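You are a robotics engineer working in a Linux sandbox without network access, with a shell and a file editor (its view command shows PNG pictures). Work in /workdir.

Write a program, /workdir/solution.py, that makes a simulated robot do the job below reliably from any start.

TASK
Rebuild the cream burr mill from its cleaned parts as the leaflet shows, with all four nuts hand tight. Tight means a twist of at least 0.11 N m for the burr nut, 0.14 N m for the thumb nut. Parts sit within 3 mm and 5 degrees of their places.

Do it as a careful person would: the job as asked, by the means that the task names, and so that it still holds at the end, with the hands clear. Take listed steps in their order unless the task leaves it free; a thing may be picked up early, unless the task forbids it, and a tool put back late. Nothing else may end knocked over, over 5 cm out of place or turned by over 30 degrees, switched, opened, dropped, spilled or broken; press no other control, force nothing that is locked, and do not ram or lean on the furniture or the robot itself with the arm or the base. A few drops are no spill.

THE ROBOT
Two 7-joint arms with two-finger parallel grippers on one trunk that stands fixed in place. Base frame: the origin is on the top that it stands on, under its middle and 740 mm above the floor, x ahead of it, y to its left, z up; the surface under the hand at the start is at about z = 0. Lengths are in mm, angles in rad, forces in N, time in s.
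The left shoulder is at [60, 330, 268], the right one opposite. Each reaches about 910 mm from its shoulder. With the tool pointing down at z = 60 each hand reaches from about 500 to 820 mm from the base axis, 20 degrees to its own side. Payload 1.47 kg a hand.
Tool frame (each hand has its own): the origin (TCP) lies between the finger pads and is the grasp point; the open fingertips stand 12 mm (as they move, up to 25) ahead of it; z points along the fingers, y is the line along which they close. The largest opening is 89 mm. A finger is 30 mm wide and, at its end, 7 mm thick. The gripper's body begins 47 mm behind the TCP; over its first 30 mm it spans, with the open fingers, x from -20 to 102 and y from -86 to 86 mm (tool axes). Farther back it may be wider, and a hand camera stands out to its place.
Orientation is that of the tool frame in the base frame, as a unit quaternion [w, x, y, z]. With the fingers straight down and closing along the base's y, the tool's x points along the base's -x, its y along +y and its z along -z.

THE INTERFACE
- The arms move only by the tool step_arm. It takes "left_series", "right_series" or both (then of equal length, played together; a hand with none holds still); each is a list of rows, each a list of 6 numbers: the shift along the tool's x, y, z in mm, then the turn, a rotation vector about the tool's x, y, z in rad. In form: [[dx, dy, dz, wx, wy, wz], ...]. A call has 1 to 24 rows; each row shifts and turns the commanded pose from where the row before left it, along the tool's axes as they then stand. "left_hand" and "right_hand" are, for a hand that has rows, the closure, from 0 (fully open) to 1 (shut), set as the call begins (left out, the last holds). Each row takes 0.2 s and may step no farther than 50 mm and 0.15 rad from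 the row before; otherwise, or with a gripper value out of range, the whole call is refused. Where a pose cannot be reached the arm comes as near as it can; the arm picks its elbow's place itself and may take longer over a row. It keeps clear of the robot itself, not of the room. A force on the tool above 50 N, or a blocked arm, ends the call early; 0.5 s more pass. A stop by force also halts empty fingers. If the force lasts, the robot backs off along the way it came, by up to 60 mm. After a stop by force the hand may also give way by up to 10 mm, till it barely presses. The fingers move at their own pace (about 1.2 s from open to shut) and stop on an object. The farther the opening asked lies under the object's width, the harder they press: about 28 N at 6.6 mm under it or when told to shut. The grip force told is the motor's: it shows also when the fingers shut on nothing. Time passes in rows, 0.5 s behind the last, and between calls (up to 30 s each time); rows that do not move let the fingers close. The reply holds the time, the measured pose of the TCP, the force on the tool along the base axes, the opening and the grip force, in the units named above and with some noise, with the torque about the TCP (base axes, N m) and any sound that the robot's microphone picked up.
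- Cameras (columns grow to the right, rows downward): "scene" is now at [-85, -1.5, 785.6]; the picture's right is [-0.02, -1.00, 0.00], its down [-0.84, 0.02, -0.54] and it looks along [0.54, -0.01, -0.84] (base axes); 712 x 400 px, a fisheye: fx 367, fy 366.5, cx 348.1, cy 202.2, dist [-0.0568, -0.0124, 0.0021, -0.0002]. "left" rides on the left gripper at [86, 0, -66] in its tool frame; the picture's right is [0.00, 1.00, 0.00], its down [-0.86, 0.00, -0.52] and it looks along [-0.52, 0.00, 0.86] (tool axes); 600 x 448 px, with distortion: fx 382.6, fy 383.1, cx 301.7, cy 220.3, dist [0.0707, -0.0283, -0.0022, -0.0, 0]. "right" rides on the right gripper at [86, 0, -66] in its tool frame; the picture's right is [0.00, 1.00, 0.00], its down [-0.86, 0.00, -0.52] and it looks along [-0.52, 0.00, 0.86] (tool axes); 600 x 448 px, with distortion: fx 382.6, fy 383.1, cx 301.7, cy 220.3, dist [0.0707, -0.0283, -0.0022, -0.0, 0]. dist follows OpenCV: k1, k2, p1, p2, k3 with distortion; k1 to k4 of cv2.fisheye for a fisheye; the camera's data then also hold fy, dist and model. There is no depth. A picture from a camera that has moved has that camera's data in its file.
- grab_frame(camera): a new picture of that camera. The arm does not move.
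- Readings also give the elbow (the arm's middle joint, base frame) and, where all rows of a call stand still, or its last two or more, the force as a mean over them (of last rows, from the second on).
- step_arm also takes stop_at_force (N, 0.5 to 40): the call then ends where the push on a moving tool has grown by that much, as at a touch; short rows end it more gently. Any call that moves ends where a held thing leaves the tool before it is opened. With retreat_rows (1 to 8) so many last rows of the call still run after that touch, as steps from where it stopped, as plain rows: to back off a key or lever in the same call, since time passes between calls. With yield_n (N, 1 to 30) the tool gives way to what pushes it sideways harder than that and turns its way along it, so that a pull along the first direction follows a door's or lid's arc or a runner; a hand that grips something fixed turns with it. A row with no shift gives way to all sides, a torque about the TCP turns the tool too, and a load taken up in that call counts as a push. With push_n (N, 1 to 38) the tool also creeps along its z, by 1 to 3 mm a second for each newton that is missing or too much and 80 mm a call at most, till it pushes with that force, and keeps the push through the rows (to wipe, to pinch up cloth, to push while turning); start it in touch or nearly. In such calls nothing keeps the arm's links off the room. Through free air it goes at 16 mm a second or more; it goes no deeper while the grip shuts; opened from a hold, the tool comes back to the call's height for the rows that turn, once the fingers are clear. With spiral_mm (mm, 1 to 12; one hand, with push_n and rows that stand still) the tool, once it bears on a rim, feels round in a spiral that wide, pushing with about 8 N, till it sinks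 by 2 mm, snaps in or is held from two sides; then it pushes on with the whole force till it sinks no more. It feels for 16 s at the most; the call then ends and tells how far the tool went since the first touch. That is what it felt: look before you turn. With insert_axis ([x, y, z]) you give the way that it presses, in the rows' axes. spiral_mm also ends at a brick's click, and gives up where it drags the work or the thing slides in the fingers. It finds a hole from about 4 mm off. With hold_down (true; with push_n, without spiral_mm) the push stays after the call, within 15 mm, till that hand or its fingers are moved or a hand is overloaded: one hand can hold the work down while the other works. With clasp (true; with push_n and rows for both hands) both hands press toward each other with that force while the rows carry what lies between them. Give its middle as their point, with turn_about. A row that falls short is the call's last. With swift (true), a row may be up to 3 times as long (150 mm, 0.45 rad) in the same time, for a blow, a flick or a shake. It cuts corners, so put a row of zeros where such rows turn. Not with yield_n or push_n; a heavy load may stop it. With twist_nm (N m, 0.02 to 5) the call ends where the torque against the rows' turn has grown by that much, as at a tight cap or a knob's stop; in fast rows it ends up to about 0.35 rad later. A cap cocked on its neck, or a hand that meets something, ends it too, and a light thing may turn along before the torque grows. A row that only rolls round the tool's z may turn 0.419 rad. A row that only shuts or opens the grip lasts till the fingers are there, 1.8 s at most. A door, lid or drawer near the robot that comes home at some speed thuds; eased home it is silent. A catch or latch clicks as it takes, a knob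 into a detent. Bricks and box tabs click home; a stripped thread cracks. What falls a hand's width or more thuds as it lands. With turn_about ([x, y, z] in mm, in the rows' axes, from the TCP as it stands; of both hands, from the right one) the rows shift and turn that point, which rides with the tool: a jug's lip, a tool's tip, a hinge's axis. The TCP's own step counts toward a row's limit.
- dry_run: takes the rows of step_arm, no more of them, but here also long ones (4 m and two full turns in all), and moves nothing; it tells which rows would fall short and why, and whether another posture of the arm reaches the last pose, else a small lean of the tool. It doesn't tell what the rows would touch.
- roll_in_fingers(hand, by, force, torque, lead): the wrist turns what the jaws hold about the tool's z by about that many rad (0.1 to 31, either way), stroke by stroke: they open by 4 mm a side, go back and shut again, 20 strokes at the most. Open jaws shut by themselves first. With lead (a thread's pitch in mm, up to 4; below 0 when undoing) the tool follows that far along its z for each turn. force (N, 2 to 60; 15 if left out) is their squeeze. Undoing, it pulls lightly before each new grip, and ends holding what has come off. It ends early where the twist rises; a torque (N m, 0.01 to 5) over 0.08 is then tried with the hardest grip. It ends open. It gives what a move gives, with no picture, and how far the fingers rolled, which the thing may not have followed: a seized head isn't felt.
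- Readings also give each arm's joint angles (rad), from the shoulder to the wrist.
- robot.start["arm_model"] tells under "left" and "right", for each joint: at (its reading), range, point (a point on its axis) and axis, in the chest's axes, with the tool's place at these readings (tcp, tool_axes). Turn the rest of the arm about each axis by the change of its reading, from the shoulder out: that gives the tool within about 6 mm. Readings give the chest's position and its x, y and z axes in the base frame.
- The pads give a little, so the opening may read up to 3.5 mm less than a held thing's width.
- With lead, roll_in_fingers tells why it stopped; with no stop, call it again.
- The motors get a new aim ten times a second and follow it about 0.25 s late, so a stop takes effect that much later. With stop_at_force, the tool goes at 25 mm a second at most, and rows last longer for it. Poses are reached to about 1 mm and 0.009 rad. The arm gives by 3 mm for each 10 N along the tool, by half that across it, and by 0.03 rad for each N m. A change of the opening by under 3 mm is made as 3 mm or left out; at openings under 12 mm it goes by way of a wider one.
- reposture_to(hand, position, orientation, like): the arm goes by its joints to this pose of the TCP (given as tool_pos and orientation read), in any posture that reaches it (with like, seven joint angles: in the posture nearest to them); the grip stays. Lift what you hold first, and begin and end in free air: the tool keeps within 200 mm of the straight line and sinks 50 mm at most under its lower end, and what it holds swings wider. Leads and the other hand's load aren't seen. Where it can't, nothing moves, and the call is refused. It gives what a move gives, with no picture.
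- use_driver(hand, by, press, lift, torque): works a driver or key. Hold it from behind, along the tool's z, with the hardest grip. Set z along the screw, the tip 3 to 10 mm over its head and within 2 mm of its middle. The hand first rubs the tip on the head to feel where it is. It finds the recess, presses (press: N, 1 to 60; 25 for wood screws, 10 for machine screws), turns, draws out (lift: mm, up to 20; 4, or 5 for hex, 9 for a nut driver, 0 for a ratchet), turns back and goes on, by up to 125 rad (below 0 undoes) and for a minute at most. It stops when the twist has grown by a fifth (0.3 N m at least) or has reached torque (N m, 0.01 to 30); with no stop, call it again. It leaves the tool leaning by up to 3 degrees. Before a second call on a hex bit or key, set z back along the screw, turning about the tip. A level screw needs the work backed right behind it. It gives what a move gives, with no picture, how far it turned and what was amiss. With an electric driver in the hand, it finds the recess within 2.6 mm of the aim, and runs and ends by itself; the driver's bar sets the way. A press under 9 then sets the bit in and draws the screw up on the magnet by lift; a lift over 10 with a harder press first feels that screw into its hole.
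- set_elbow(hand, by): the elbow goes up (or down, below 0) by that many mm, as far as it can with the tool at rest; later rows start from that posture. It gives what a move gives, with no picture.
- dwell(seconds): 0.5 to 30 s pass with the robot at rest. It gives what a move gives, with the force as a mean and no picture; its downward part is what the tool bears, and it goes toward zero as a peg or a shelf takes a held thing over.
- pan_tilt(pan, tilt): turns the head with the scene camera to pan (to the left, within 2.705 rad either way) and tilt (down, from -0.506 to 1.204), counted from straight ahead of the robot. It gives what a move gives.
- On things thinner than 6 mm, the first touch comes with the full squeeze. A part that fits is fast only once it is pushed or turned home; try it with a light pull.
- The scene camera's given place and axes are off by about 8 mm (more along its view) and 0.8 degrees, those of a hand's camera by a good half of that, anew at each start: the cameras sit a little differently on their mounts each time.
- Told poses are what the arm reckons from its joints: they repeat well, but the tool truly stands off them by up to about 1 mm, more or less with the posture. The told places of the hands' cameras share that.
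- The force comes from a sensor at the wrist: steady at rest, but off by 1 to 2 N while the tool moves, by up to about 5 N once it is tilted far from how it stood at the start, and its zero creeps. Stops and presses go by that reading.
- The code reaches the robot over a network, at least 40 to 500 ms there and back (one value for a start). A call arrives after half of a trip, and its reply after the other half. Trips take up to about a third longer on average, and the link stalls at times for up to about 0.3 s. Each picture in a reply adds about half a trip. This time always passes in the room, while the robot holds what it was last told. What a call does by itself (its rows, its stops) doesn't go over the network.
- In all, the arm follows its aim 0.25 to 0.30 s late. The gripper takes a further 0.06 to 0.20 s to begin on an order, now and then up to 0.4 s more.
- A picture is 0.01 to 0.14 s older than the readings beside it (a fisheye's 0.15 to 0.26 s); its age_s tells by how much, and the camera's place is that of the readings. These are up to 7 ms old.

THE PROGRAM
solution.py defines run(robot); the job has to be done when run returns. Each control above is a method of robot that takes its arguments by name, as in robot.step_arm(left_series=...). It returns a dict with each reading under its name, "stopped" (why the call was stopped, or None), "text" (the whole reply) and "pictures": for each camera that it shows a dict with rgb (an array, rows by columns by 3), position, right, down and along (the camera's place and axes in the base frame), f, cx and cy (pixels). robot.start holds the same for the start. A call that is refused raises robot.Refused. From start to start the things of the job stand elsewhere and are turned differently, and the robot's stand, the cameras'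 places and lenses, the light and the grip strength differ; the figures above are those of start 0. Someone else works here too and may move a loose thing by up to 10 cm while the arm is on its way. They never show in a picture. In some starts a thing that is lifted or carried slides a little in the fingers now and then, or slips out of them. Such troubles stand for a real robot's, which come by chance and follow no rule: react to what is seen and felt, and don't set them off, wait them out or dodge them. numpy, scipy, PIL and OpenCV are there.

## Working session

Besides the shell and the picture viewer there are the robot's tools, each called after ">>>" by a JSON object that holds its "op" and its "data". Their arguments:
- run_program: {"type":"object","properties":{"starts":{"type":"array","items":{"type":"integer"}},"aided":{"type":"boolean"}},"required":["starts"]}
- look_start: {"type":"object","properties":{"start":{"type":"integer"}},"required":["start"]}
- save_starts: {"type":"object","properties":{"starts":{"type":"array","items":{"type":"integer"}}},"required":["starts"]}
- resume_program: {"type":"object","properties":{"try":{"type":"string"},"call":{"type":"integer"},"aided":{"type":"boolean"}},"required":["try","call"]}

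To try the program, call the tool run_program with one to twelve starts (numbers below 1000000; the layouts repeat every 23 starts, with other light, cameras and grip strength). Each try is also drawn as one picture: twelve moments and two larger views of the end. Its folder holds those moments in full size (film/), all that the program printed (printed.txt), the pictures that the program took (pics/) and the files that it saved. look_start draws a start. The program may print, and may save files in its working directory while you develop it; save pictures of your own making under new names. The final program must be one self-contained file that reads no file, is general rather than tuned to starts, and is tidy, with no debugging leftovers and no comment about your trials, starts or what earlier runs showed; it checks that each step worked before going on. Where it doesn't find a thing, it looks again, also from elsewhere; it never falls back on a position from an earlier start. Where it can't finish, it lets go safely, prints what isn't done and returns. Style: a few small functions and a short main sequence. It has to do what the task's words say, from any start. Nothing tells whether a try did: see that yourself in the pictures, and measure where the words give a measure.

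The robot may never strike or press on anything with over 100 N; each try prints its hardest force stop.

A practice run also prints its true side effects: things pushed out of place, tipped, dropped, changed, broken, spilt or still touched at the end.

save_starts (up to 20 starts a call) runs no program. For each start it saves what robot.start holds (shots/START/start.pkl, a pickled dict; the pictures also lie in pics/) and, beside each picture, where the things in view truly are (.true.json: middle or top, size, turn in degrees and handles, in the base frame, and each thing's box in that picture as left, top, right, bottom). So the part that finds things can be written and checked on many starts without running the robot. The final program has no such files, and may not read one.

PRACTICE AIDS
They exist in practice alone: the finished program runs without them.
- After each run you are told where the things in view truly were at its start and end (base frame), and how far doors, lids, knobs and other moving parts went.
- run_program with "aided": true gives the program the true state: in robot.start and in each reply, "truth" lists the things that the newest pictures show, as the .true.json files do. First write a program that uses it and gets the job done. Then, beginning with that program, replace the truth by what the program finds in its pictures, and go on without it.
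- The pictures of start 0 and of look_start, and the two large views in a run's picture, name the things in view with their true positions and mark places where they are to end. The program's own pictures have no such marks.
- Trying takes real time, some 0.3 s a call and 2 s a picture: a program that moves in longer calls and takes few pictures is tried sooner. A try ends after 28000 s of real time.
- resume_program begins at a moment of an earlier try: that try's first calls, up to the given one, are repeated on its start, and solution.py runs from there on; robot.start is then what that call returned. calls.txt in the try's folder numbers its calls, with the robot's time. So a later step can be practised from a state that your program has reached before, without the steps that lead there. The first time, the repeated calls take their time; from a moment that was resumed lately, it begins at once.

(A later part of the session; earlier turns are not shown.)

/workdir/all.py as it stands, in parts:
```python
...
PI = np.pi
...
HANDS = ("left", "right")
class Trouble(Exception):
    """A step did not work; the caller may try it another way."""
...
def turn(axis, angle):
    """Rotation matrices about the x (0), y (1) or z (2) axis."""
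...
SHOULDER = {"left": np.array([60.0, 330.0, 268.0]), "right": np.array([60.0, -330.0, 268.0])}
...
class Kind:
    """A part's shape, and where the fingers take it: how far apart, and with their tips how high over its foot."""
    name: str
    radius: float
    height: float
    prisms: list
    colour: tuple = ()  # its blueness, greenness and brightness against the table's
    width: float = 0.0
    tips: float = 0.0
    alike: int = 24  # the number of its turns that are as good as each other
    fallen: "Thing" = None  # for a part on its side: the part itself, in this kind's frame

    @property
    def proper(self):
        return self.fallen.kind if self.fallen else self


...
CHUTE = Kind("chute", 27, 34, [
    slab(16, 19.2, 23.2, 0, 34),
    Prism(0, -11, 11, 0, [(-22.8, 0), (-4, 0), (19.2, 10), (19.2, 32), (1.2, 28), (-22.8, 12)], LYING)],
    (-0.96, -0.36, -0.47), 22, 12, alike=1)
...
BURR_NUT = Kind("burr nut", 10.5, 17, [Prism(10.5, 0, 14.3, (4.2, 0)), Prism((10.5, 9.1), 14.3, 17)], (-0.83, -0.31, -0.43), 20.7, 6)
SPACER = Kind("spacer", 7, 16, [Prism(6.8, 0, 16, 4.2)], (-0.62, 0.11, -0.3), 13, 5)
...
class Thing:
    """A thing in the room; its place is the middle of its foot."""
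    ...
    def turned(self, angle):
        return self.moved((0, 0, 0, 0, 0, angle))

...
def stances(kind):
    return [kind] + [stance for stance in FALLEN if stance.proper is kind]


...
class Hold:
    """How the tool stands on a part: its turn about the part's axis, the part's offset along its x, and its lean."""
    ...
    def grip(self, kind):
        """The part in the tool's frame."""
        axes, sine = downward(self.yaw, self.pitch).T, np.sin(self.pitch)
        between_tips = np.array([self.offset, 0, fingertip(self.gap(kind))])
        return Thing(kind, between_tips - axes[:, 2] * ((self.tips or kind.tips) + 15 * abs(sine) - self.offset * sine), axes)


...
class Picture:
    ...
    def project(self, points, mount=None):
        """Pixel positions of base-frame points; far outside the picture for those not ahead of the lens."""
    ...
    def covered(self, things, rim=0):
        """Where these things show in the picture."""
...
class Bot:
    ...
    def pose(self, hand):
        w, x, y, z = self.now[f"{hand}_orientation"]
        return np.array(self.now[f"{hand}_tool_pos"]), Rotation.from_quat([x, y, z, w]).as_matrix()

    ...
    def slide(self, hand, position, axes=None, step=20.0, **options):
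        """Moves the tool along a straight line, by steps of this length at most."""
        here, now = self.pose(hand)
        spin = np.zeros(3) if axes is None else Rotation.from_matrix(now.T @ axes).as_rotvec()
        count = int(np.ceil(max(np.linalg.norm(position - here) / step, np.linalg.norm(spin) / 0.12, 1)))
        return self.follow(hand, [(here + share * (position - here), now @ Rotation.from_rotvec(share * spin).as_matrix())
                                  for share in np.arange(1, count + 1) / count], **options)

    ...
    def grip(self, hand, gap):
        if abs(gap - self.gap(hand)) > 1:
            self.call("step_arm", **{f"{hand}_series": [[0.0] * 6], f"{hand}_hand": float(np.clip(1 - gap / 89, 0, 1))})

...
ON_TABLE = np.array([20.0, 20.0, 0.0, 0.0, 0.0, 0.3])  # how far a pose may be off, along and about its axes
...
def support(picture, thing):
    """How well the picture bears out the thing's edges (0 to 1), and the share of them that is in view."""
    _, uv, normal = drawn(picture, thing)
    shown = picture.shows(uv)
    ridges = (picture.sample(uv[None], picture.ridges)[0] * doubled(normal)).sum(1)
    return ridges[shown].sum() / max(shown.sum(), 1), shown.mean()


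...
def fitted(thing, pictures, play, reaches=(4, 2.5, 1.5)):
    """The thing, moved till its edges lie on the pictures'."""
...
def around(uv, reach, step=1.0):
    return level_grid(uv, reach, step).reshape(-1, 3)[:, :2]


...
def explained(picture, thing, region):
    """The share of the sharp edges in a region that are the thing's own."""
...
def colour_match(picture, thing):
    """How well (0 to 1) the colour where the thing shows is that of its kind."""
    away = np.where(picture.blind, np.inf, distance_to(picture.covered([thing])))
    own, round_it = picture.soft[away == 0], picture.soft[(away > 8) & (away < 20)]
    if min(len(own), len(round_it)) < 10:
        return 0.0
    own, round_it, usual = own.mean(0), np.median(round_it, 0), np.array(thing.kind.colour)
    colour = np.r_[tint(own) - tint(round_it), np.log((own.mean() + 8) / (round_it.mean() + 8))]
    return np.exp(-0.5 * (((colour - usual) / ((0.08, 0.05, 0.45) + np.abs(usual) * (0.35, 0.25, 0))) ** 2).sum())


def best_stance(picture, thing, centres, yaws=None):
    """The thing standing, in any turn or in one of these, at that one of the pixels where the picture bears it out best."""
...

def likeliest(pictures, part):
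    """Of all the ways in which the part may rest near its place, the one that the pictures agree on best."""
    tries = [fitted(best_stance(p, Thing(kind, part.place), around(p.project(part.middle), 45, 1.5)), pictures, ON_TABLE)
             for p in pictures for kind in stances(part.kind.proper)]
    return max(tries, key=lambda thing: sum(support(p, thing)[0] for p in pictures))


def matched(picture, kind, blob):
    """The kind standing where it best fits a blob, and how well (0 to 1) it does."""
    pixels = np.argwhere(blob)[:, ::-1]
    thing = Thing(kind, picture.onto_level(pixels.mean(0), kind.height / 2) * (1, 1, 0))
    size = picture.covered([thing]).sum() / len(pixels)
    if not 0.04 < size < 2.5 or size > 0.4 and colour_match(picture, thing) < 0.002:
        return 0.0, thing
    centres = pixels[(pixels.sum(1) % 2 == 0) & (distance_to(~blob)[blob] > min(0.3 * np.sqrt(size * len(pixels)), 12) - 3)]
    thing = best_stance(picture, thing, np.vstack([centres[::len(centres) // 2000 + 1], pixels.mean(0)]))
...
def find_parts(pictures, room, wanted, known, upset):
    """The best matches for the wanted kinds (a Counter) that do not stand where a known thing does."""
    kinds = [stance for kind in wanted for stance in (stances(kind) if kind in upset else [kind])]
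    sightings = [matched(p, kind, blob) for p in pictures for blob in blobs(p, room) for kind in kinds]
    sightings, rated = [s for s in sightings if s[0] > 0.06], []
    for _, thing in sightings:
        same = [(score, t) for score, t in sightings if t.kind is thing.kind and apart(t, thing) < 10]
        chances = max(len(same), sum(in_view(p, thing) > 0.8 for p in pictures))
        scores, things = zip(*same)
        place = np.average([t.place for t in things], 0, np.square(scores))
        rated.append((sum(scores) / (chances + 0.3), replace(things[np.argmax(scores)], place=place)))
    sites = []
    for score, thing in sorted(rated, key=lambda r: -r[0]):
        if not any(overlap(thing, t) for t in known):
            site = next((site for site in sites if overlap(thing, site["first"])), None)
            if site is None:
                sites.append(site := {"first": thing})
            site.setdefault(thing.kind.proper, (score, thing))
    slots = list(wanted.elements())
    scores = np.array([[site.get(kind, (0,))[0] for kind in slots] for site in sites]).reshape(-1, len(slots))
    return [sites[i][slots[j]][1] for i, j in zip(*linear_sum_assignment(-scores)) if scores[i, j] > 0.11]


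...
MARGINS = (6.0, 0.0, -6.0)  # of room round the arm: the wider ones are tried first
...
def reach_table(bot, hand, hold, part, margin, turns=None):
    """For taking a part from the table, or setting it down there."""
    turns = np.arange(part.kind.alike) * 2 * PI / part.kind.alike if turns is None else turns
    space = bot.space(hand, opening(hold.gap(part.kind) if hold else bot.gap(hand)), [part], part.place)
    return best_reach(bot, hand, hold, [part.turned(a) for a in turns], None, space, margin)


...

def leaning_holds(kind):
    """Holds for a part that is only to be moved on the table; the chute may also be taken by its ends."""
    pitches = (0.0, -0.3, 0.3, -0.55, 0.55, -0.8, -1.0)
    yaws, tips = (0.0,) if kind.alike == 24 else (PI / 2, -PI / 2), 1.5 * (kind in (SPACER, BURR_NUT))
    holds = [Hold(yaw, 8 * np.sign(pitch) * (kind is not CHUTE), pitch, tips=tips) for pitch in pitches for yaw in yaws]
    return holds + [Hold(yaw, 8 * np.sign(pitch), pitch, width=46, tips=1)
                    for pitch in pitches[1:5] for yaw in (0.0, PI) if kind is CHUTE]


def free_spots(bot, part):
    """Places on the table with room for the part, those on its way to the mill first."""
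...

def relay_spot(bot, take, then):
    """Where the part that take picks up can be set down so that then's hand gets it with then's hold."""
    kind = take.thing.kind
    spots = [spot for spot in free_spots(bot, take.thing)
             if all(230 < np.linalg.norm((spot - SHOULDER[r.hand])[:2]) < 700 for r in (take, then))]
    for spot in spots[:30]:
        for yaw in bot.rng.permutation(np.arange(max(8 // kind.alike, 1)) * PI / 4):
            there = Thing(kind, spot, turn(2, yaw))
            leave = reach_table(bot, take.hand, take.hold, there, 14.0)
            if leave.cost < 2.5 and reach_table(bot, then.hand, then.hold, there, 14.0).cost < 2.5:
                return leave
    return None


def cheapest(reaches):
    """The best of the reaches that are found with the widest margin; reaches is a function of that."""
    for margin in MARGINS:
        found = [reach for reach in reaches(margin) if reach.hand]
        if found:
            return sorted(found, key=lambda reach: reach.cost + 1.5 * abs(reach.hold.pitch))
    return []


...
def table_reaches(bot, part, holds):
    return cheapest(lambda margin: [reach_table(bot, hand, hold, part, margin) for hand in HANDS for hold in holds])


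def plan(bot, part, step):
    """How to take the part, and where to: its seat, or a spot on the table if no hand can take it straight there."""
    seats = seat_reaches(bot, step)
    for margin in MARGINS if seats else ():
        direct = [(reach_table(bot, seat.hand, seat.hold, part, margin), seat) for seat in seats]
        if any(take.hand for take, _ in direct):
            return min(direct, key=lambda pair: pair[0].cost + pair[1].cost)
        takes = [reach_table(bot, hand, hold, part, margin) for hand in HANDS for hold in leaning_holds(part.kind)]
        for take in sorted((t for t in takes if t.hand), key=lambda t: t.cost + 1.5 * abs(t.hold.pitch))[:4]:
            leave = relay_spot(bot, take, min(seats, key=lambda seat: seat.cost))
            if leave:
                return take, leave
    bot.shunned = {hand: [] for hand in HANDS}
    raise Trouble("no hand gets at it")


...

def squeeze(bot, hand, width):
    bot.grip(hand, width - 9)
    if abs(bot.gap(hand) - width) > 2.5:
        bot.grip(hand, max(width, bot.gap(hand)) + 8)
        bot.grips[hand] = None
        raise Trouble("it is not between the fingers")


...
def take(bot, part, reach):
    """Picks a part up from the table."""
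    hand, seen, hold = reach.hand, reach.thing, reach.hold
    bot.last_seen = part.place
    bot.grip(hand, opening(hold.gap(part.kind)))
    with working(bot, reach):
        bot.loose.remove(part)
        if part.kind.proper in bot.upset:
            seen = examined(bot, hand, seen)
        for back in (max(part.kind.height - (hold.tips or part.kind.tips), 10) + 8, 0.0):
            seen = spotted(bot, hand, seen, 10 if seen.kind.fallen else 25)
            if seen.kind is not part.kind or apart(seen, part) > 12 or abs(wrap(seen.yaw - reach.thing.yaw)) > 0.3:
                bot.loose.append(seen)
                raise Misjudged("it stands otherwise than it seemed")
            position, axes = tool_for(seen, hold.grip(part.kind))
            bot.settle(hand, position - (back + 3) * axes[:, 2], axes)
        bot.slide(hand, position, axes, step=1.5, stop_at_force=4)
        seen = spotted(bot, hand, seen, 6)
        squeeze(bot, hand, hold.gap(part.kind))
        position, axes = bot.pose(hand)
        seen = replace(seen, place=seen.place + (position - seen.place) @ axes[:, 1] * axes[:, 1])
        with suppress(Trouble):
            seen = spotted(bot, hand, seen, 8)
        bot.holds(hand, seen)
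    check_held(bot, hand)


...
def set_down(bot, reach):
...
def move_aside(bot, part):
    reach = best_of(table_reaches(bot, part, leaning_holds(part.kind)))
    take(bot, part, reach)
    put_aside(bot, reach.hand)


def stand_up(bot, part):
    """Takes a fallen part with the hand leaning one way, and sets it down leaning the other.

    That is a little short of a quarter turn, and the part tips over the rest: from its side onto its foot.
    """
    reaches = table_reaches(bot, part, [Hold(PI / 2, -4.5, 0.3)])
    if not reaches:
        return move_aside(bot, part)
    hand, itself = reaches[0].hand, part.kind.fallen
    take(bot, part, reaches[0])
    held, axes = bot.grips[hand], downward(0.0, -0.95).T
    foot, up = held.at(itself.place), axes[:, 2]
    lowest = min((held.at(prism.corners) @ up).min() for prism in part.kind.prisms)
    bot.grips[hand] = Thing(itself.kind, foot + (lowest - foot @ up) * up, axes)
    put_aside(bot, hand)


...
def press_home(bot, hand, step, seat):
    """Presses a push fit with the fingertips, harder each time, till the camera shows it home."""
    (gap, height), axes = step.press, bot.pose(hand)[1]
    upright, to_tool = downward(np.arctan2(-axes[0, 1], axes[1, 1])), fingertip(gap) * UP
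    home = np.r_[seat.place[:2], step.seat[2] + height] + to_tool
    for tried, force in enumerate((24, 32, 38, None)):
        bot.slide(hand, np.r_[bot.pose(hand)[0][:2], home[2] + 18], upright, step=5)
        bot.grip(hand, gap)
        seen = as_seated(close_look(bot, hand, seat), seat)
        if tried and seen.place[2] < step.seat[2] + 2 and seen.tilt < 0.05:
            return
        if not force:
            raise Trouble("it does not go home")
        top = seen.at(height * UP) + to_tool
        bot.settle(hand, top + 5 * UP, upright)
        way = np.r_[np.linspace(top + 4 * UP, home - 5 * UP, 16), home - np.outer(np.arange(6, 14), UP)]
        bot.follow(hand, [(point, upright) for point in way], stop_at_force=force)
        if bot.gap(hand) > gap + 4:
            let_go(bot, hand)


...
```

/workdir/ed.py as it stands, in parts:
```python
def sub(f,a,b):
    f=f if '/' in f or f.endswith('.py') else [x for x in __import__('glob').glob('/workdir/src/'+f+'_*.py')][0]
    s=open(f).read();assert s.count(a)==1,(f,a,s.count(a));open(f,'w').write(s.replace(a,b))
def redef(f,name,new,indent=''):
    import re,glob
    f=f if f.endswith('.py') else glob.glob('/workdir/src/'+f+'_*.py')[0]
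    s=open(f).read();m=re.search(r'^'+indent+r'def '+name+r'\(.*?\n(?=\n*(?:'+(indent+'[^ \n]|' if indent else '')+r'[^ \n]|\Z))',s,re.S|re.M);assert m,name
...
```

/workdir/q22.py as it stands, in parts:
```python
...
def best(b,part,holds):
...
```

```bash
cd /workdir; cat src/l_main*; cat dev.py; cat e6.py | head -50; cat ed.py
```

```text
# ---------------------------------------------------------------- the job

def calibrate(bot, hand, pictures):
    """Measures how a hand's camera sits, taking more pictures with it as long as its fingers don't show well."""
    cells = table_cells(bot.room)
    cells = cells[np.linalg.norm((cells - SHOULDER[hand])[:, :2], axis=1) < 500]
    for _ in range(4):
        own = [picture for picture in pictures if picture.hand == hand]
        if len(own) >= 4:
            with suppress(Trouble):
                bot.mount[hand][:] = mount_from_fingers(own)
                return
        pictures += photograph(bot, cells, hands=[hand])


def missing(bot):
    """The parts that are still to be put on and that are not known to be anywhere."""
    at_hand = Counter(thing.kind.proper for thing in bot.loose + list(filter(None, bot.grips.values())))
    return Counter(step.kind for step in STEPS if step not in bot.done) - at_hand


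def look_for_parts(bot, pictures):
    for thing in bot.things:
        hide(pictures, thing)
    bot.loose += find_parts(pictures, bot.room, missing(bot), bot.things, bot.upset)


def survey(bot, pictures):
    """Finds the mill and all parts anew from these pictures, and takes more from elsewhere while any is missing."""
    bot.leaflet = bot.leaflet or find_large(LEAFLET, pictures, bot.room)
    hide(pictures, bot.leaflet)
    bot.mill = find_large(MILL, pictures, bot.room, bot.mill)
    bot.call("pan_tilt", pan=float(np.arctan2(bot.mill.place[1], bot.mill.place[0] + 85)), tilt=0.9)
    for height in (430.0, 360.0, None):
        bot.loose = []
        look_for_parts(bot, pictures)
        bot.room.unknown = 45.0
        if not missing(bot) or not height:
            return
        pictures += photograph(bot, table_cells(bot.room), height)


def recover(bot, kind, thorough):
    """Empties the hands and looks for what is missing: round where it was, then if need be all over the table."""
    places = [bot.last_seen] + [bot.pose(hand)[0] * (1, 1, 0) for hand in HANDS if bot.pose(hand)[0][2] < 400]
    for hand in HANDS:
        with suppress(Trouble):
            check_held(bot, hand)
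            bot.at_seat = False
            put_aside(bot, hand)
    cells = table_cells(bot.room)
    if kind in missing(bot) and not bot.at_seat and bot.last_seen is not None:
        look_for_parts(bot, photograph(bot, cells[cdist(cells, places).min(1) < 140], 360.0))
    if thorough or not bot.at_seat and not any(part.kind.proper is kind for part in bot.loose):
        survey(bot, photograph(bot, cells))


def make_room(bot):
    """Shifts the mill a little if it stands so close to an arm's base that no hand gets at some of its seats."""
    goal = roomier_place(bot) if crowding(bot.mill) > 15 else bot.mill
    for _ in range(10):
        if apart(bot.mill, goal) < 8:
            return
        part = next((part for part in bot.loose if distance_from(goal, [part]) < 20), None)
        with attempt(bot, (part or bot.mill).kind.proper, thorough=False):
            move_aside(bot, part) if part else shift_mill(bot, goal)


@contextmanager
def attempt(bot, kind, thorough):
    """If the work with this kind of part fails, makes things ready for another try."""
    try:
        yield
    except Trouble as trouble:
        print(f"{kind.name}: {trouble}; trying again")
        bot.upset.add(kind)
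        with suppress(Trouble):
            recover(bot, kind, thorough)


def carry_out(bot, step):
    """Takes a part of the step's kind to its seat, by way of a spot on the table if need be."""
    for hand in HANDS:
        if bot.grips[hand]:
            put_aside(bot, hand)
    if bot.at_seat:
        bot.at_seat = False
        return fit(bot, best_of(seat_reaches(bot, step)), step)
    for _ in range(8):
        part = min((p for p in bot.loose if p.kind.proper is step.kind), key=lambda p: apart(p, bot.mill), default=None)
        if not part:
            raise Trouble("it is not to be seen")
        with suppress(Misjudged):
            if part.kind.fallen:
                stand_up(bot, part)
                continue
            pick, put = plan(bot, part, step)
            take(bot, part, pick)
            if put.thing.place[2] > 0:
                return fit(bot, put, step)
            set_down(bot, put)
    raise Trouble("no hand gets it to its seat")


def assemble(bot):
    for step in STEPS[len(bot.done):]:
        bot.shunned = {hand: [] for hand in HANDS}
        for tries in range(1, 10):
            with attempt(bot, step.kind, thorough=tries % 4 == 0):
                carry_out(bot, step)
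                break
        else:
            return


def run(robot):
    bot = Bot(robot)
    try:
        bot.room = Room(look_round(bot))
        pictures = photograph(bot, table_cells(bot.room))
        for hand in HANDS:
            calibrate(bot, hand, pictures)
        survey(bot, pictures)
        make_room(bot)
        assemble(bot)
    except Trouble as trouble:
        print(trouble)
    for hand in HANDS:
        with suppress(Trouble):
            put_aside(bot, hand)
        with suppress(Trouble):
            bot.park(hand)
    left = [step.kind.name for step in STEPS if step not in bot.done]
    print("Not done: " + ", ".join(left) if left else "The mill is rebuilt.")


# ======== development harness (not part of the final program)
import pickle,time,base64,traceback,zlib
np.set_printoptions(precision=1,suppress=True,linewidth=200)
DEV={'n':0,'pics':[],'states':{},'truth':[],'tag':'','t0':time.time()}
LOG=open('log.txt','w');EV=open('ev.txt','w')
def ev(*a): print(DEV['n'],*a,file=EV,flush=True)
KINDS={k.name:k for k in (MILL,LEAFLET,CUP,CHUTE,SWEEPER,CONE,BURR_NUT,SPACER,CARRIER,THUMB_NUT,RING_BURR,TUBE,STOPPER)}
TNAME={'mill':'burr mill','stopper':'bean tube stopper'}
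def kname(k): return k.name+('*%d'%stances(k.proper).index(k) if k.fallen else '')
KINDS.update({kname(k):k for k in FALLEN});KINDS.update({k.name+'*':k for k in FALLEN[::-1] if k.alike<24})
def pk(t): return t and (kname(t.kind),t.place.tolist(),t.axes.tolist())
def upk(t): return t and Thing(KINDS[t[0]],np.array(t[1]),np.array(t[2]))
def state(b): return dict(room={k:np.array(v).tolist() for k,v in b.room.__dict__.items()} if b.room else None,mount={h:b.mount[h].tolist() for h in HANDS},grips={h:pk(b.grips[h]) for h in HANDS},leaflet=pk(b.leaflet),mill=pk(b.mill),loose=[pk(t) for t in b.loose],done=[STEPS.index(s) for s in b.done],n=DEV['n'],at_seat=b.at_seat,upset=[k.name for k in b.upset],last_seen=None if b.last_seen is None else b.last_seen.tolist())
def restore(b,s):
    b.room=Room.__new__(Room);b.room.__dict__.update({k:np.array(v) for k,v in s['room'].items()})
    for h in HANDS: b.mount[h][:]=s['mount'][h];b.grips[h]=upk(s['grips'][h])
    b.leaflet,b.mill,b.loose,b.done=upk(s['leaflet']),upk(s['mill']),[upk(t) for t in s['loose']],[STEPS[i] for i in s['done']];DEV['n']=s['n'];b.at_seat=s.get('at_seat',False);b.upset={KINDS[k] for k in s.get('upset',[])};b.last_seen=s.get('last_seen') and np.array(s['last_seen'])
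def err(t):
    c=[x for x in DEV['truth'] if x['name']==TNAME.get(t.kind.name,t.kind.name)]
    if not c: return '-'
    m=t.at(t.kind.fallen.middle) if t.kind.fallen else t.at((0,{'mill':-33.3,'burr carrier':9}.get(t.kind.name,0),0));x=min(c,key=lambda x:np.hypot(*(np.array(x['centre'])-m)[:2]))
    e=(m-x['centre'])[:2]
    return f"e({e[0]:.1f},{e[1]:.1f},{t.place[2]-x['foot_top_z'][0]:.1f})"+(f" y{np.degrees(wrap((t.yaw-np.radians(x['yaw']))*t.kind.alike)/t.kind.alike):.1f}" if t.kind.alike<24 else '')+(f" TILT{x['tilt']}" if x['tilt'] else '')
_call=Bot.call
def call(b,c,**a):
    try: r=_call(b,c,**a)
    except Refusal as e: ev('REFUSED',str(e)[:150]);raise
    if c!='dry_run': DEV['n']+=1
    if r.get('truth') is not None and c=='grab_frame': DEV['truth']=r['truth']
    h=a.get('hand') or a.get('camera') or ('left' if 'left_series' in a else 'right')
    args={k:(v if not k.endswith('series') else (len(v),np.round(np.sum(v,0),2).tolist())) for k,v in a.items() if k not in ('like','orientation','position','insert_axis')}
    extra=' | '.join(l for l in r['text'].split('\n') if not l.startswith(('left_','right_','chest','head','clock','taken')) and 'joints allow' not in l).replace('; the commanded pose is now the measured one','')
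    if h in HANDS and c!='grab_frame':
        p=b.pose(h)[0];l=(p-b.mill.place)@b.mill.axes if b.mill and np.hypot(*(p-b.mill.place)[:2])<130 else p
        print(DEV['n'],b.now['clock'],c,args,np.array(l),'F',np.array(b.now[h+'_ft_force']),'Tz',b.now[h+'_ft_torque'][2],'gap',b.gap(h),b.now[h+'_gripper_force'],'q',np.round(b.joints(h),2).tolist(),extra,file=LOG,flush=True)
    else: print(DEV['n'],c,args,extra,file=LOG,flush=True)
    if 'heard' in extra or 'left the tool' in extra or 'fall short' in extra or 'out of reach' in extra or r.get('stopped') and not ('stop_at_force' in a or 'twist_nm' in a or 'spiral_mm' in a): ev('!',c,extra[:140])
    if c=='grab_frame':
        d=dict(r['pictures'][a['camera']]);d['rgb']=cv2.imencode('.png',d['rgb'])[1].tobytes()
        DEV['pics'].append(dict(n=DEV['n'],tag=DEV['tag'],cam=a['camera'],data=d,now={k:v for k,v in b.now.items() if k not in('pictures','text')},state=state(b)))
    return r
Bot.call=call
def traced(name,before=None,after=None):
    f=globals()[name]
    def g(*a,**k):
        old=DEV['tag'];DEV['tag']=name;x=before(*a,**k) if before else None
        try: r=f(*a,**k)
        except Trouble as e: ev('  x',name,e);raise
        finally: DEV['tag']=old
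        if after: after(x,r,*a,**k)
        return r
    globals()[name]=g
_support=support
def support(p,t): DEV['pic']=p;return _support(p,t)
def sup(t): return '%.2f/%.2f'%_support(DEV['pic'],t)
def b_carry(b,step): DEV['states'][DEV['n']]=state(b);ev('STEP',STEPS.index(step),step.kind.name,f"t={b.now['clock']:.0f} real={time.time()-DEV['t0']:.0f}")
traced('carry_out',b_carry)
traced('take',lambda b,p,r:ev(' take',r.hand,f'pitch {r.hold.pitch} cost {r.cost:.1f}',p.place[:2]),lambda x,_,b,p,r:ev(' took',b.gap(r.hand),b.now[r.hand+'_gripper_force'],b.grips[r.hand].place-r.hold.grip(p.kind).place))
traced('spotted',None,lambda x,r,b,h,p,*a,**k:ev('  spot'+'*'*bool(r.kind.fallen),f'{apart(r,p):.1f}',err(r),sup(r),f"c{colour_match(DEV['pic'],r):.2f}"))
traced('examined',None,lambda x,r,b,h,p:ev('  exam',kname(p.kind),'->',kname(r.kind),f'{apart(r,p):.1f}',err(r),sup(r)))
traced('check_grip',lambda b,h:b.held(h),lambda x,r,b,h:(support(r,b.held(h)),ev('  grip',b.held(h).place-x.place,f't{np.degrees(b.held(h).tilt):.0f}',err(b.held(h)),sup(b.held(h)))))
traced('locate',lambda b,*a:b.mill,lambda x,r,b,st,p:ev('  mill',b.mill.place-x.place,err(b.mill),sup(b.mill),'seat',r.place-st.seated(b.mill).place))
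def inmill(b,h): return (b.held(h).place-b.mill.place)@b.mill.axes
traced('press_home',None,lambda x,r,b,h,s,p:ev('  pressed',round(b.pose(h)[0][2]-(s.seat[2]+s.press[1]+fingertip(s.press[0])),1),'F',np.array(b.now[h+'_ft_force'])))
traced('lower',None,lambda x,r,b,h,z,*a:ev('  lower',inmill(b,h) if z>0 else r,'F',np.array(b.now[h+'_ft_force'])))
traced('screw_down',lambda b,h,s:DEV['n'],lambda x,r,b,h,s:ev('  screwed',DEV['n']-x,'calls Tz',b.now[h+'_ft_torque'][2]))
traced('survey',None,lambda x,r,b,p:ev('survey',len(p),'pics, missing',[k.name for k in missing(b).elements()]))
traced('calibrate',None,lambda x,r,b,h,p:ev('mount',h,b.mount[h][:3],b.mount[h][3:]*1000))
traced('check_seat',None,lambda x,r,b,h,p:(support(DEV['last'],r[0]),ev('  seat',p.kind.name[:5],r[0].place-p.place,f't{np.degrees(r[0].tilt):.0f}',sup(r[0]),sup(r[1]),'true',err(p))))
traced('shift_mill',None,lambda x,r,b,g:ev('shifted',b.mill.place-g.place,err(b.mill)))
traced('look_for_parts',lambda b,p:len(b.loose),lambda x,r,b,p:len(b.loose)-x<4 and ev('found',len(p),[(pk(t)[0],err(t)) for t in b.loose[x:]]))
_cl=close_look
def close_look(*a): DEV['last']=_cl(*a);return DEV['last']
traced('as_seated',None,lambda x,r,p,t:DEV['tag']=='press_home' and ev('   seen',r.place-t.place,f't{np.degrees(r.tilt):.0f}',err(r),sup(r)))
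for name in ('take_again','stand_up','put_aside','move_aside','dip_in','sink','set_down','recover','fit','plan','photograph'): traced(name)
RESUME=None
_run=run
def run(robot):
    try:
        if RESUME:
            b=Bot(robot);restore(b,RESUME);globals().get('resumed',assemble)(b)
        else: _run(robot)
    except Trouble as e: ev('gave up',e)
    except Exception: ev(traceback.format_exc());print(traceback.format_exc()[-600:])
    finally:
        ev('TRUTH',[(t['name'],t['foot_top_z'],t['tilt']) for t in DEV['truth']]);ev('END',f"real={time.time()-DEV['t0']:.0f} cpu={time.process_time():.0f} rss={__import__('resource').getrusage(0).ru_maxrss//1000}")
        pickle.dump(DEV['pics'],open('pics.pkl','wb'));pickle.dump(DEV['states'],open('states.pkl','wb'))
def run(robot):
    P=[]
    for pan in (-2.4,-1.2,0,1.2,2.4):
        r=robot.pan_tilt(pan=pan,tilt=0.98)
        robot.dwell(seconds=0.5)
        rep=robot.grab_frame(camera='scene')
        P.append(('pan',rep['pictures']['scene'],dict(r,truth=rep.get('truth'))))
    pickle.dump(P,open('pics.pkl','wb'))
def sub(f,a,b):
    f=f if '/' in f or f.endswith('.py') else [x for x in __import__('glob').glob('/workdir/src/'+f+'_*.py')][0]
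    s=open(f).read();assert s.count(a)==1,(f,a,s.count(a));open(f,'w').write(s.replace(a,b))
def redef(f,name,new,indent=''):
    import re,glob
    f=f if f.endswith('.py') else glob.glob('/workdir/src/'+f+'_*.py')[0]
    s=open(f).read();m=re.search(r'^'+indent+r'def '+name+r'\(.*?\n(?=\n*(?:'+(indent+'[^ \n]|' if indent else '')+r'[^ \n]|\Z))',s,re.S|re.M);assert m,name
    open(f,'w').write(s[:m.start()]+new.strip('\n')+'\n'+s[m.end():] if new else s[:m.start()]+s[m.end():].lstrip('\n'))
```

```bash
cd /workdir; cat q24.py; echo ------; cat q25.py; echo ------; cat q26.py; echo -----; cat exp.py; echo ----; cat rp.py; echo ----; cat sim.py; echo ---; cat f2.py; ls -la /tmp/exam.pkl; ls runs | tail -30
```

```text
# extract examined triples from run 041 into a slim dataset
from vw import *
import os
D=[]
for run in sorted(glob.glob('runs/041_*')):
    run=os.path.basename(run);P=LD(run);ev=open(f'runs/{run}/ev.txt').read().split('\n');i=0;seen=Counter()
    steps=[(int(l.split()[0]),STEPS[int(l.split()[2])].kind) for l in ev if ' STEP ' in l]
    while i<len(P)-2:
        if all(r['tag']=='examined' for r in P[i:i+3]):
            R=P[i:i+3];kind=[k for n,k in steps if n<=R[0]['n']][-1];h=R[0]['cam'];p,a=pose(R[0],h);near=p+a[:,2]*80
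            t=next((t for t in (tr(r,kind,near) for r in R) if t and np.linalg.norm((np.array(t['centre'])-near)[:2])<40),None)
            if t:
                key=(kind.name,t['tilt']//8);seen[key]+=1
                if seen[key]<=3: D.append((run,kind.name,t,R))
            i+=3
        else: i+=1
pickle.dump(D,open('/tmp/exam.pkl','wb'));print(len(D),sorted(Counter((d[1],int(round(d[2]['tilt']/4)*4)) for d in D).items()))
------
from vw import *
D=pickle.load(open('/tmp/exam.pkl','rb'));out=[]
for run,name,t,R in D[int(sys.argv[1])::2]:
    kind=KINDS[name];part=Thing(kind,np.array(t['centre'])*(1,1,0)+(3,-3,0));pics=[close_look(botat(r)[0],r['cam'],part) for r in R]
    tries=[fitted(best_stance(p,Thing(k,part.place),around(p.project(part.middle),45,1.5)),pics,ON_TABLE) for p in pics for k in stances(kind)]
    tries+=[fitted(x.turned(PI),pics,ON_TABLE) for x in tries if x.kind.alike==1]
    tilt=lambda x:np.degrees(x.kind.fallen.tilt) if x.kind.fallen else 0
    best=max(tries,key=lambda x:sum(support(p,x)[0] for p in pics));regs=[p.covered([best],6) for p in pics]
    out.append((run,R[0]['n'],name,t['tilt'],[(kname(x.kind),tilt(x),x.yaw,x.place,[support(p,y)[0] for p,y in zip(pics,Y)],[explained(p,y,g) for p,y,g in zip(pics,Y,regs)]) for x in tries for Y in [[fitted(x,[p],0.06*ON_TABLE,(5,3,1.5)) for p in pics]]]))
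pickle.dump(out,open(f'/tmp/exam2_{sys.argv[1]}.pkl','wb'))
------
import pickle,numpy as np,collections
out=sum((pickle.load(open(f'/tmp/exam2_{i}.pkl','rb')) for i in (0,1)),[])
for nm,f in (('sup',lambda x:np.mean(x[4])),('sup*expl',lambda x:np.mean(np.multiply(x[4],x[5]))),('sup*expl^2',lambda x:np.mean(np.multiply(x[4],np.square(x[5]))))):
    M=collections.defaultdict(list)
    for run,n,name,tilt,T in out:
        ok=lambda x:abs(x[1]-tilt)<16 or name=='spacer' and abs(x[1]+tilt-180)<5
        good=[x for x in T if ok(x)];bad=[x for x in T if not ok(x)]
        if not good: continue
        g=max(good,key=f);flip=[x for x in good if name!='spacer' and 20<tilt<160 and abs((x[2]-g[2]+np.pi)%(2*np.pi)-np.pi)>1]
        M[name,int(round(tilt/15)*15)].append((f(g)/max(map(f,bad)),f(g)/max(map(f,flip)) if flip else 9))
    print(nm,' '.join('%s%d(%d):%.2f/%.2f'%(k[0][:5],k[1],len(v),*np.min(v,0)) for k,v in sorted(M.items())).replace('/9.00',''))
-----

# ---- experiment: tip parts out of the hand, then recover them
def _run(robot):
    global fit,missing,survey
    bot=Bot(robot);bot.room=Room(look_round(bot));pictures=photograph(bot,table_cells(bot.room))
    for hand in HANDS: calibrate(bot,hand,pictures)
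    survey(bot,pictures);del pictures
    rng=np.random.default_rng(int(abs(bot.mill.place[0])*10))
    fit=lambda b,reach,step: put_aside(b,reach.hand)
    order=[CHUTE,CONE,THUMB_NUT,SPACER,BURR_NUT,CHUTE,TUBE,THUMB_NUT,CUP,STOPPER,RING_BURR]
    k0=int(rng.integers(len(order)))
    survey=lambda b,p: look_for_parts(b,p)
    for kind in order[k0:]+order[:k0]:
        if time.time()-DEV['t0']>1700: break
        step=next(s for s in STEPS if s.kind is kind)
        same=[p for p in bot.loose if p.kind.name==kind.name and not p.kind.fallen]
        if not same: continue
        part=max(same,key=lambda p:min(np.linalg.norm((p.place-s)[:2]) for s in SHOULDER.values()))
        for p in bot.loose: p.kind=kind if p is part else replace(p.kind,fallen=None)
        for p in bot.loose:
            if p is not part and p.kind.name!=kind.name: p.kind=replace(p.kind)
        missing=lambda b,kind=kind: Counter([kind])-Counter(t.kind.proper for t in b.loose+list(filter(None,b.grips.values())))
        ev('DROP',kind.name);bot.upset=set()
        try:
            holds=[h for h in leaning_holds(kind) if h.pitch==0.3 and rng.random()<.7] or [h for h in leaning_holds(kind) if h.pitch==0]
            reach=best_of(table_reaches(bot,part,holds) or table_reaches(bot,part,leaning_holds(kind)));hand=reach.hand
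            take(bot,part,reach)
            held,axes=bot.grips[hand],downward(0.0,-0.95).T;up=axes[:,2]
            lowest=min((held.at(pr.corners)@up).min() for pr in kind.prisms)
            bot.grips[hand]=Thing(kind,held.middle+(lowest-held.middle@up)*up,axes)
            spots=[s for s in free_spots(bot,bot.held(hand)) if bot.room.inside_edge(s)>170 and block_distance(s,blocks_of(bot.things))>70]
            leave=next(r for r in (reach_table(bot,hand,None,Thing(kind,s),20.,turns=np.arange(12)*PI/6) for s in spots[:80]) if r.cost<2.5)
            with working(bot,leave):
                p,a=bot.pose(hand);more=rng.uniform(0,.6)
                bot.slide(hand,p+UP*more*40,a@turn(1,more*rng.choice([-.3,1])*np.sign((a@turn(1,.1))[2,2]-a[2,2]))@turn(0,rng.uniform(-.25,.25)),stop_at_force=10)
                bot.grips[hand]=None;bot.grip(hand,min(bot.gap(hand)+25,89));bot.call('dwell',seconds=1.5);bot.last_seen=leave.thing.place
        except (Trouble,StopIteration) as e:
            ev('nodrop',repr(e))
            with suppress(Trouble): recover(bot,kind,False)
            continue
        bot.upset.add(kind);ok=False
        with suppress(Trouble): recover(bot,kind,False)
        n0=DEV['n']
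        for tries in range(3):
            with attempt(bot,kind,False):
                carry_out(bot,step);ok=True;break
        ev('RESULT',kind.name,ok,DEV['n']-n0,[err(p) for p in bot.loose if p.kind.proper is kind])
print=lambda *a,_p=print,**k: _p(*a,**k) if k else None
----
from pv import *
import glob
KINDS={k.name:k for k in (MILL,LEAFLET,CUP,CHUTE,SWEEPER,CONE,BURR_NUT,SPACER,CARRIER,THUMB_NUT,RING_BURR,TUBE,STOPPER)}
def kname(k): return k.name+('*%d'%stances(k.proper).index(k) if k.fallen else '')
KINDS.update({kname(k):k for k in FALLEN});KINDS.update({k.name+'*':k for k in FALLEN[::-1] if k.alike<24})
def upk(t): return t and Thing(KINDS[t[0]],np.array(t[1]),np.array(t[2]))
class Rep:
    Refused=Exception
    def __init__(s,n): s.start=n
    def grab_frame(s,camera): return {'pictures':{camera:s.p}}
def load(run): return [dict(r,old=int(run[:3])<39) for r in pickle.load(open(f'runs/{run}/pics.pkl','rb'))]
def botat(rec):
    r=Rep(rec['now']);b=Bot(r);s=rec['state']
    if s['room']: b.room=Room.__new__(Room);b.room.__dict__.update({k:np.array(v) for k,v in s['room'].items()})
    for h in HANDS: b.mount[h][:]=s['mount'][h];b.grips[h]=upk(s['grips'][h])
    if rec.get('old'):
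        for h in HANDS: b.mount[h][:3]+=np.array([-.7,0,1.])@CAM
    b.leaflet,b.mill,b.loose,b.done=upk(s['leaflet']),upk(s['mill']),[upk(t) for t in s['loose']],[STEPS[i] for i in s['done']]
    r.p=dict(rec['data']);r.p['rgb']=cv2.imdecode(np.frombuffer(r.p['rgb'],np.uint8),1)
    return b,b.look(rec['cam'])
def at(P,n): return botat(min(P,key=lambda r:abs(r['n']-n)))
def bgr(p): return p.rgb[...,::-1].copy()
def overlay(p,things,scale=1.):
    im=cv2.resize(bgr(p),None,fx=scale,fy=scale,interpolation=cv2.INTER_CUBIC);im=(255*(im/255.)**.7).astype(np.uint8)
    for t in things:
        for u in (p.project(t.at(t.edges(p.camera()[0])[0]))+.5)*scale-.5:
            if np.abs(u).max()<5000: cv2.circle(im,(int(u[0]*8),int(u[1]*8)),6,(0,255,0),-1,cv2.LINE_AA,3)
    return im
----
from lib import *
from db import *
from t4 import Fake
KIND={k.name:k for k in (MILL,LEAFLET,CUP,CHUTE,SWEEPER,CONE,BURR_NUT,SPACER,CARRIER,THUMB_NUT,RING_BURR,TUBE,STOPPER)}
KIND['burr mill']=MILL;KIND['bean tube stopper']=STOPPER
_R={}
def room_of(s):
    if not _R and os.path.exists('rooms.pkl'): _R.update(pickle.load(open('rooms.pkl','rb')))
    if s not in _R:
        _R[s]=Room([Picture(p,np.zeros(6)) for c,p,n in pickle.load(open(SURV[s],'rb'))[:5]]).__dict__;pickle.dump(_R,open('rooms.pkl','wb'))
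    r=Room.__new__(Room);r.__dict__.update(_R[s]);return r
def true_things(T):
    out=[]
    for t in T:
        k=KIND[t['name']];th=Thing(k,np.array([*t['centre'][:2],0.]),turn(2,np.radians(t['yaw'])))
        if k is MILL: th.place=th.at((0,33.3,0))
        if k is CARRIER: th.place=th.at((0,-9,0))
        out.append(th)
    return out
def world(s):
    bot=Bot(Fake(s));bot.room=room_of(s);bot.room.unknown=45;T=true_things(DB[s])
    bot.mill=[t for t in T if t.kind is MILL][0];bot.leaflet=[t for t in T if t.kind is LEAFLET][0];bot.loose=[t for t in T if t.kind not in(MILL,LEAFLET)]
    return bot
---
from sim import *
from multiprocessing import Pool
def one(s):
    bot=world(s);out=[];t0=time.time();hs=''
    if len(bot.loose)!=15: return
    if crowding(bot.mill)>0:
        m=roomier_place(bot);r=table_reaches(bot,bot.mill,MILL_HOLDS)[:2]
        for p in bot.loose:
            if distance_from(m,[p])<30: t=table_reaches(bot,p,leaning_holds(p.kind))[0];out.append(f'aside {p.kind.name} {t.cost:.1f} {t.hold.pitch}');p.place=free_spots(bot,p)[0]
        out.append(f'SHIFT {crowding(bot.mill):.0f}->{crowding(m):.0f} {m.place-bot.mill.place} {[(x.hand[0],round(x.cost,1)) for x in r]}');bot.mill=m
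    for st in STEPS:
        part=min((p for p in bot.loose if p.kind is st.kind),key=lambda p:apart(p,bot.mill))
        def cl(r,seat):
            if seat: sp=bot.space(r.hand,st.kind.width+8,[bot.mill]+bot.mounted,r.thing.place)
            else: sp=bot.space(r.hand,opening(r.hold.gap(st.kind)),[part],part.place)
            q=postures(r.hand,*tool_for(r.thing,r.hold.grip(st.kind)))[0];q=q[np.nanargmin(joint_distance(q,r.posture))][None]
            c,b=sp.clearance(q,True)[0],sp.berth_clearance(q)[0]
            if c<6: out.append(f'<{st.kind.name[:5]} {"seat" if seat else "pick"} clear {c:.0f} berth {b:.0f}>')
        try:
            take,leave=plan(bot,part,st);cl(take,0)
            if leave.thing.place[2]==0:
                out.append(f'{st.kind.name[:5]}:{take.hand[0]} p{take.hold.pitch}{"X" if take.hold.width else ""} c{take.cost:.1f}')
                part.place,part.axes=leave.thing.place,leave.thing.axes;take,leave=plan(bot,part,st);assert leave.thing.place[2]>0
            hs+=take.hand[0];cl(leave,1)
            if take.cost+leave.cost>3.2: out.append(f'[{st.kind.name[:5]} {take.cost:.1f}+{leave.cost:.1f}]')
        except Trouble as e: out.append(f'!!{st.kind.name}');hs+='!'
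        bot.loose.remove(part);bot.done.append(st)
    print(s,hs,' '.join(out),f'{time.time()-t0:.0f}s',flush=True)
if __name__=='__main__': Pool(2).map(one,[int(a) for a in sys.argv[1:]] or range(23),1)
-rw-r--r-- 1 agent agent 121152771 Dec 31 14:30 /tmp/exam.pkl
038_start7
038_start8
038_start9
039_start14
039_start21
039_start7
040_start1
040_start13
040_start14
040_start15
040_start16
040_start17
040_start18
040_start19
040_start20
040_start21
040_start22
040_start5
041_start10
041_start12
041_start13
041_start14
041_start17
041_start19
041_start2
041_start21
041_start3
041_start4
041_start6
041_start7
```

```bash
cd /workdir; cp -r src /tmp/src_041
cat > ed7.py <<'EOF'
from ed import *
redef('i','likeliest','''
def likeliest(pictures, part):
    """Of all the ways in which the part may rest near its place, the one that the pictures agree on best."""
    tries = [fitted(best_stance(p, Thing(kind, part.place), around(p.project(part.middle), 45, 1.5)), pictures, ON_TABLE)
             for p in pictures for kind in stances(part.kind.proper)]
    tries += [fitted(thing.turned(PI), pictures, ON_TABLE) for thing in tries if thing.kind.alike == 1]
    clearest = max(tries, key=lambda thing: sum(support(p, thing)[0] for p in pictures))
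    regions = [p.covered([clearest], 6) for p in pictures]

    def score(thing):
        views = [fitted(thing, [p], 0.06 * ON_TABLE, (5, 3, 1.5)) for p in pictures]
        return sum(support(p, view)[0] * explained(p, view, region) for p, view, region in zip(pictures, views, regions))

    return max(tries, key=score)
''')
sub('i','for site in sites]).reshape(-1, len(slots))','for site in sites]).reshape(len(sites), len(slots))')
sub('i','''    return np.exp(-0.5 * (((colour - usual) / ((0.08, 0.05, 0.45) + np.abs(usual) * (0.35, 0.25, 0))) ** 2).sum())''',
'''    spread = ((0.08, 0.05, 0.45) + np.abs(usual) * (0.35, 0.25, 0)) * (1.8 if thing.kind.fallen else 1)
    return np.exp(-0.5 * (((colour - usual) / spread) ** 2).sum())''')
# holds
sub('c','''    tips: float = 0.0

    def gap(''','''    tips: float = 0.0
    spare: float = 0.0  # by which the part may prove wider between the fingers

    def gap(''')
redef('j','leaning_holds','''
def leaning_holds(kind):
    """Holds for a part that is only to be moved on the table; the chute and what lies may also be taken by their ends."""
    pitches, chute = (0.0, -0.3, 0.3, -0.55, 0.55, -0.8, -1.0), kind.proper is CHUTE
    yaws, tips = (0.0,) if kind.alike == 24 else (PI / 2, -PI / 2), 1.5 * (kind in (SPACER, BURR_NUT))
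    lying = kind.fallen and abs(kind.fallen.tilt - PI / 2) < 0.3
    length = kind.proper.height if lying else 46 * (kind is CHUTE)
    return ([Hold(yaw, 8 * np.sign(pitch) * (not chute), pitch, tips=tips, spare=10 * chute) for pitch in pitches for yaw in yaws]
            + [Hold(yaw, 8 * np.sign(pitch), pitch, width=length, tips=1) for pitch in pitches[1:5] for yaw in (0, PI) if length])
''')
redef('j','relay_spot','''
def relay(bot, takes, hold, hand=None):
    """One of these ways to take a part, and where to set it down so that a hand then gets it with this hold."""
    for take in takes[:4]:
        kind, then = take.thing.kind, hand or take.hand
        spots = [spot for spot in free_spots(bot, take.thing)
                 if all(230 < np.linalg.norm((spot - SHOULDER[h])[:2]) < 700 for h in (take.hand, then))]
        for spot in spots[:30]:
            for yaw in bot.rng.permutation(np.arange(max(8 // kind.alike, 1)) * PI / 4):
                there = Thing(kind, spot, turn(2, yaw))
                leave = reach_table(bot, take.hand, take.hold, there, 14.0)
                if leave.cost < 2.5 and reach_table(bot, then, hold, there, 14.0).cost < 2.5:
                    return take, leave
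    return None
''')
redef('j','cheapest','''
def ranked(reaches):
    return sorted((reach for reach in reaches if reach.hand), key=lambda reach: reach.cost + 1.5 * abs(reach.hold.pitch))


def cheapest(reaches):
    """The best of the reaches that are found with the widest margin; reaches is a function of that."""
    return next(filter(None, (ranked(reaches(margin)) for margin in MARGINS)), [])
''')
redef('j','best_of','''
def found(way):
    if not way:
        raise Trouble("no hand gets at it")
    return way


def best_of(reaches):
    return found(reaches)[0]
''')
sub('j','''        takes = [reach_table(bot, hand, hold, part, margin) for hand in HANDS for hold in leaning_holds(part.kind)]
        for take in sorted((t for t in takes if t.hand), key=lambda t: t.cost + 1.5 * abs(t.hold.pitch))[:4]:
            leave = relay_spot(bot, take, min(seats, key=lambda seat: seat.cost))
            if leave:
                return take, leave
''','''        takes = ranked(reach_table(bot, hand, hold, part, margin) for hand in HANDS for hold in leaning_holds(part.kind))
        if way := relay(bot, takes, seats[0].hold, seats[0].hand):
            return way
''')
sub('k','''def squeeze(bot, hand, width):
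    bot.grip(hand, width - 9)
    if abs(bot.gap(hand) - width) > 2.5:''','''def squeeze(bot, hand, width, spare=0.0):
    bot.grip(hand, width - 9)
    if not -2.5 < bot.gap(hand) - width < 2.5 + spare:''')
sub('k','squeeze(bot, hand, hold.gap(part.kind))','squeeze(bot, hand, hold.gap(part.kind), hold.spare)')
sub('k','''    reaches = table_reaches(bot, part, [Hold(PI / 2, -4.5, 0.3)])
    if not reaches:
        return move_aside(bot, part)
''','''    hold = Hold(PI / 2, -4.5, 0.3, spare=10 * (part.kind.proper is CHUTE))
    reaches = table_reaches(bot, part, [hold])
    if not reaches:
        pick, put = found(relay(bot, table_reaches(bot, part, leaning_holds(part.kind)), hold))
        take(bot, part, pick)
        return set_down(bot, put)
''')
sub('k','''        bot.slide(hand, np.r_[bot.pose(hand)[0][:2], home[2] + 18], upright, step=5)
''','''        for _ in range(2):  # the first call may end where the part leaves the fingers
            bot.slide(hand, np.r_[bot.pose(hand)[0][:2], home[2] + 18], upright, step=5)
''')
sub('l','''    bot.leaflet = bot.leaflet or find_large''','''    if not pictures:
        raise Trouble("no hand gets a view of the table")
    bot.leaflet = bot.leaflet or find_large''')
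EOF
python3 ed7.py && grep -n "found" src/*.py | head -20; cat sv.py p11.py; ls runs/040_start5 runs/040_start5/pics | head -60; cat runs/040_start5/ev.txt
```

```text
src/e_room.py:27:        self.unknown = 270.0  # things up to this height may stand anywhere until they have been found
src/g_match.py:92:    def misses(x, found):
src/g_match.py:95:                               for p, (points, uv, normal, _) in zip(pictures, found)])
src/g_match.py:98:        found = [nearest_edges(p, thing.moved(x @ free), reach) for p in pictures]
src/g_match.py:99:        miss, clear = misses(x, found), np.concatenate([f[3] for f in found])
src/g_match.py:100:        slope = np.stack([misses(x + 0.01 * step, found) - miss for step in np.eye(len(x))], 1) / 0.01
src/j_plan.py:91:    """The best of the reaches that are found with the widest margin; reaches is a function of that."""
src/j_plan.py:95:def found(way):
src/j_plan.py:102:    return found(reaches)[0]
src/k_hand.py:182:        pick, put = found(relay(bot, table_reaches(bot, part, leaning_holds(part.kind)), hold))
from pv import *
class Replay:
    Refused=Exception
    def __init__(s,n): s.start=n
    def grab_frame(s,camera): return {'pictures':{camera:s.p}}
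def survey(s):
    P=pickle.load(open(SURV[s],'rb'));r=Replay(P[0][2]);bot=Bot(r);bot.room=room_of(s);out=[]
    for c,p,n in P:
        bot.now=dict(n);r.p=p;pic=bot.look(c);pic.hand=c;out.append(pic)
    hand=[p for p in out if p.hand!='scene']
    seq=''.join(p.hand[0] for p in hand);k=seq.find('rl')+1 or len(seq)
    return bot,out[:5],hand[:k],hand[k:]
def calibrated(s):
    bot,sc,A,B=survey(s)
    for h in HANDS:
        st=Picture(pickle.load(open(f'shots/{s}/start.pkl','rb'))['pictures'][h],np.zeros(6))
        try: bot.mount[h][:]=mount_from_fingers([st]+[p for p in A+B if p.hand==h])
        except Trouble as e: print(s,h,e)
    return bot,sc,A,B
from sv import *
from multiprocessing import Pool
ANY=len(sys.argv)>1
def one(s):
    cv2.setNumThreads(1)
    bot,sc,A,B=calibrated(s);T=true_things(DB[s]);line=f'{s:2d}'
    for S in (A,B):
        if len(S)<7: continue
        t0=time.time();big=[]
        for k in (LEAFLET,MILL): big.append(find_large(k,S,bot.room));hide(S,big[-1])
        F=find_parts(S,bot.room,Counter(st.kind for st in STEPS),[],ANY)
        err=[min(apart(f,t) for t in T if t.kind is f.kind.proper) for f in big+F]
        miss=[t.kind.name for t in T[:] if t.kind not in(MILL,LEAFLET) and not any(f.kind is t.kind and apart(f,t)<12 for f in F)]
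        line+=f' | l{err[0]:.0f} m{err[1]:.0f} n{len(F)} max{max(err[2:]):.0f} {miss or ""} {time.time()-t0:.0f}s'
    print(line,flush=True)
if __name__=='__main__': Pool(2).map(one,[s for s in range(23) if s!=18],1)
runs/040_start5:
calls.txt
ev.txt
film
film.png
log.txt
pics
printed.txt
solution.py

runs/040_start5/pics:
000_left.json
000_left.png
000_right.json
000_right.png
000_scene.json
000_scene.png
003_scene.json
003_scene.png
006_scene.json
006_scene.png
009_scene.json
009_scene.png
012_scene.json
012_scene.png
015_scene.json
015_scene.png
021_left.json
021_left.png
025_left.json
025_left.png
028_left.json
028_left.png
032_left.json
032_left.png
036_left.json
036_left.png
038_left.json
038_left.png
040_left.json
040_left.png
043_left.json
043_left.png
050_right.json
050_right.png
052_right.json
052_right.png
056_right.json
056_right.png
059_right.json
059_right.png
063_right.json
063_right.png
073_left.json
073_left.png
077_left.json
077_left.png
079_left.json
079_left.png
081_left.json
49 mount left [ 1.7  0.7 -1. ] [  0.9   0.1 -15.9]
55 mount right [-1.1  2.2 -1.1] [-1.1 -0.7  4.2]
126 survey 36 pics, missing ['cone burr']
126  take right pitch 0.0 cost 0.7 [354.5 157.3]
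131   spot 0.8 e(-1.1,1.0,-0.0) 0.61/1.00 c0.99
134   spot 0.5 e(-0.7,0.6,-0.0) 0.59/0.96 c0.91
137   spot 0.2 e(-0.6,0.4,-0.0) 0.49/0.81 c0.76
139   spot 0.6 e(-0.2,0.9,0.0) 0.42/0.74 c0.82
140  took 17.6 24.0 [-0.3  0.4  0.8]
144   lower 0.10045175556873431 F [ 0.1  0.5 -0.2]
146  take left pitch 0.3 cost 0.6 [273.3 365.6]
```

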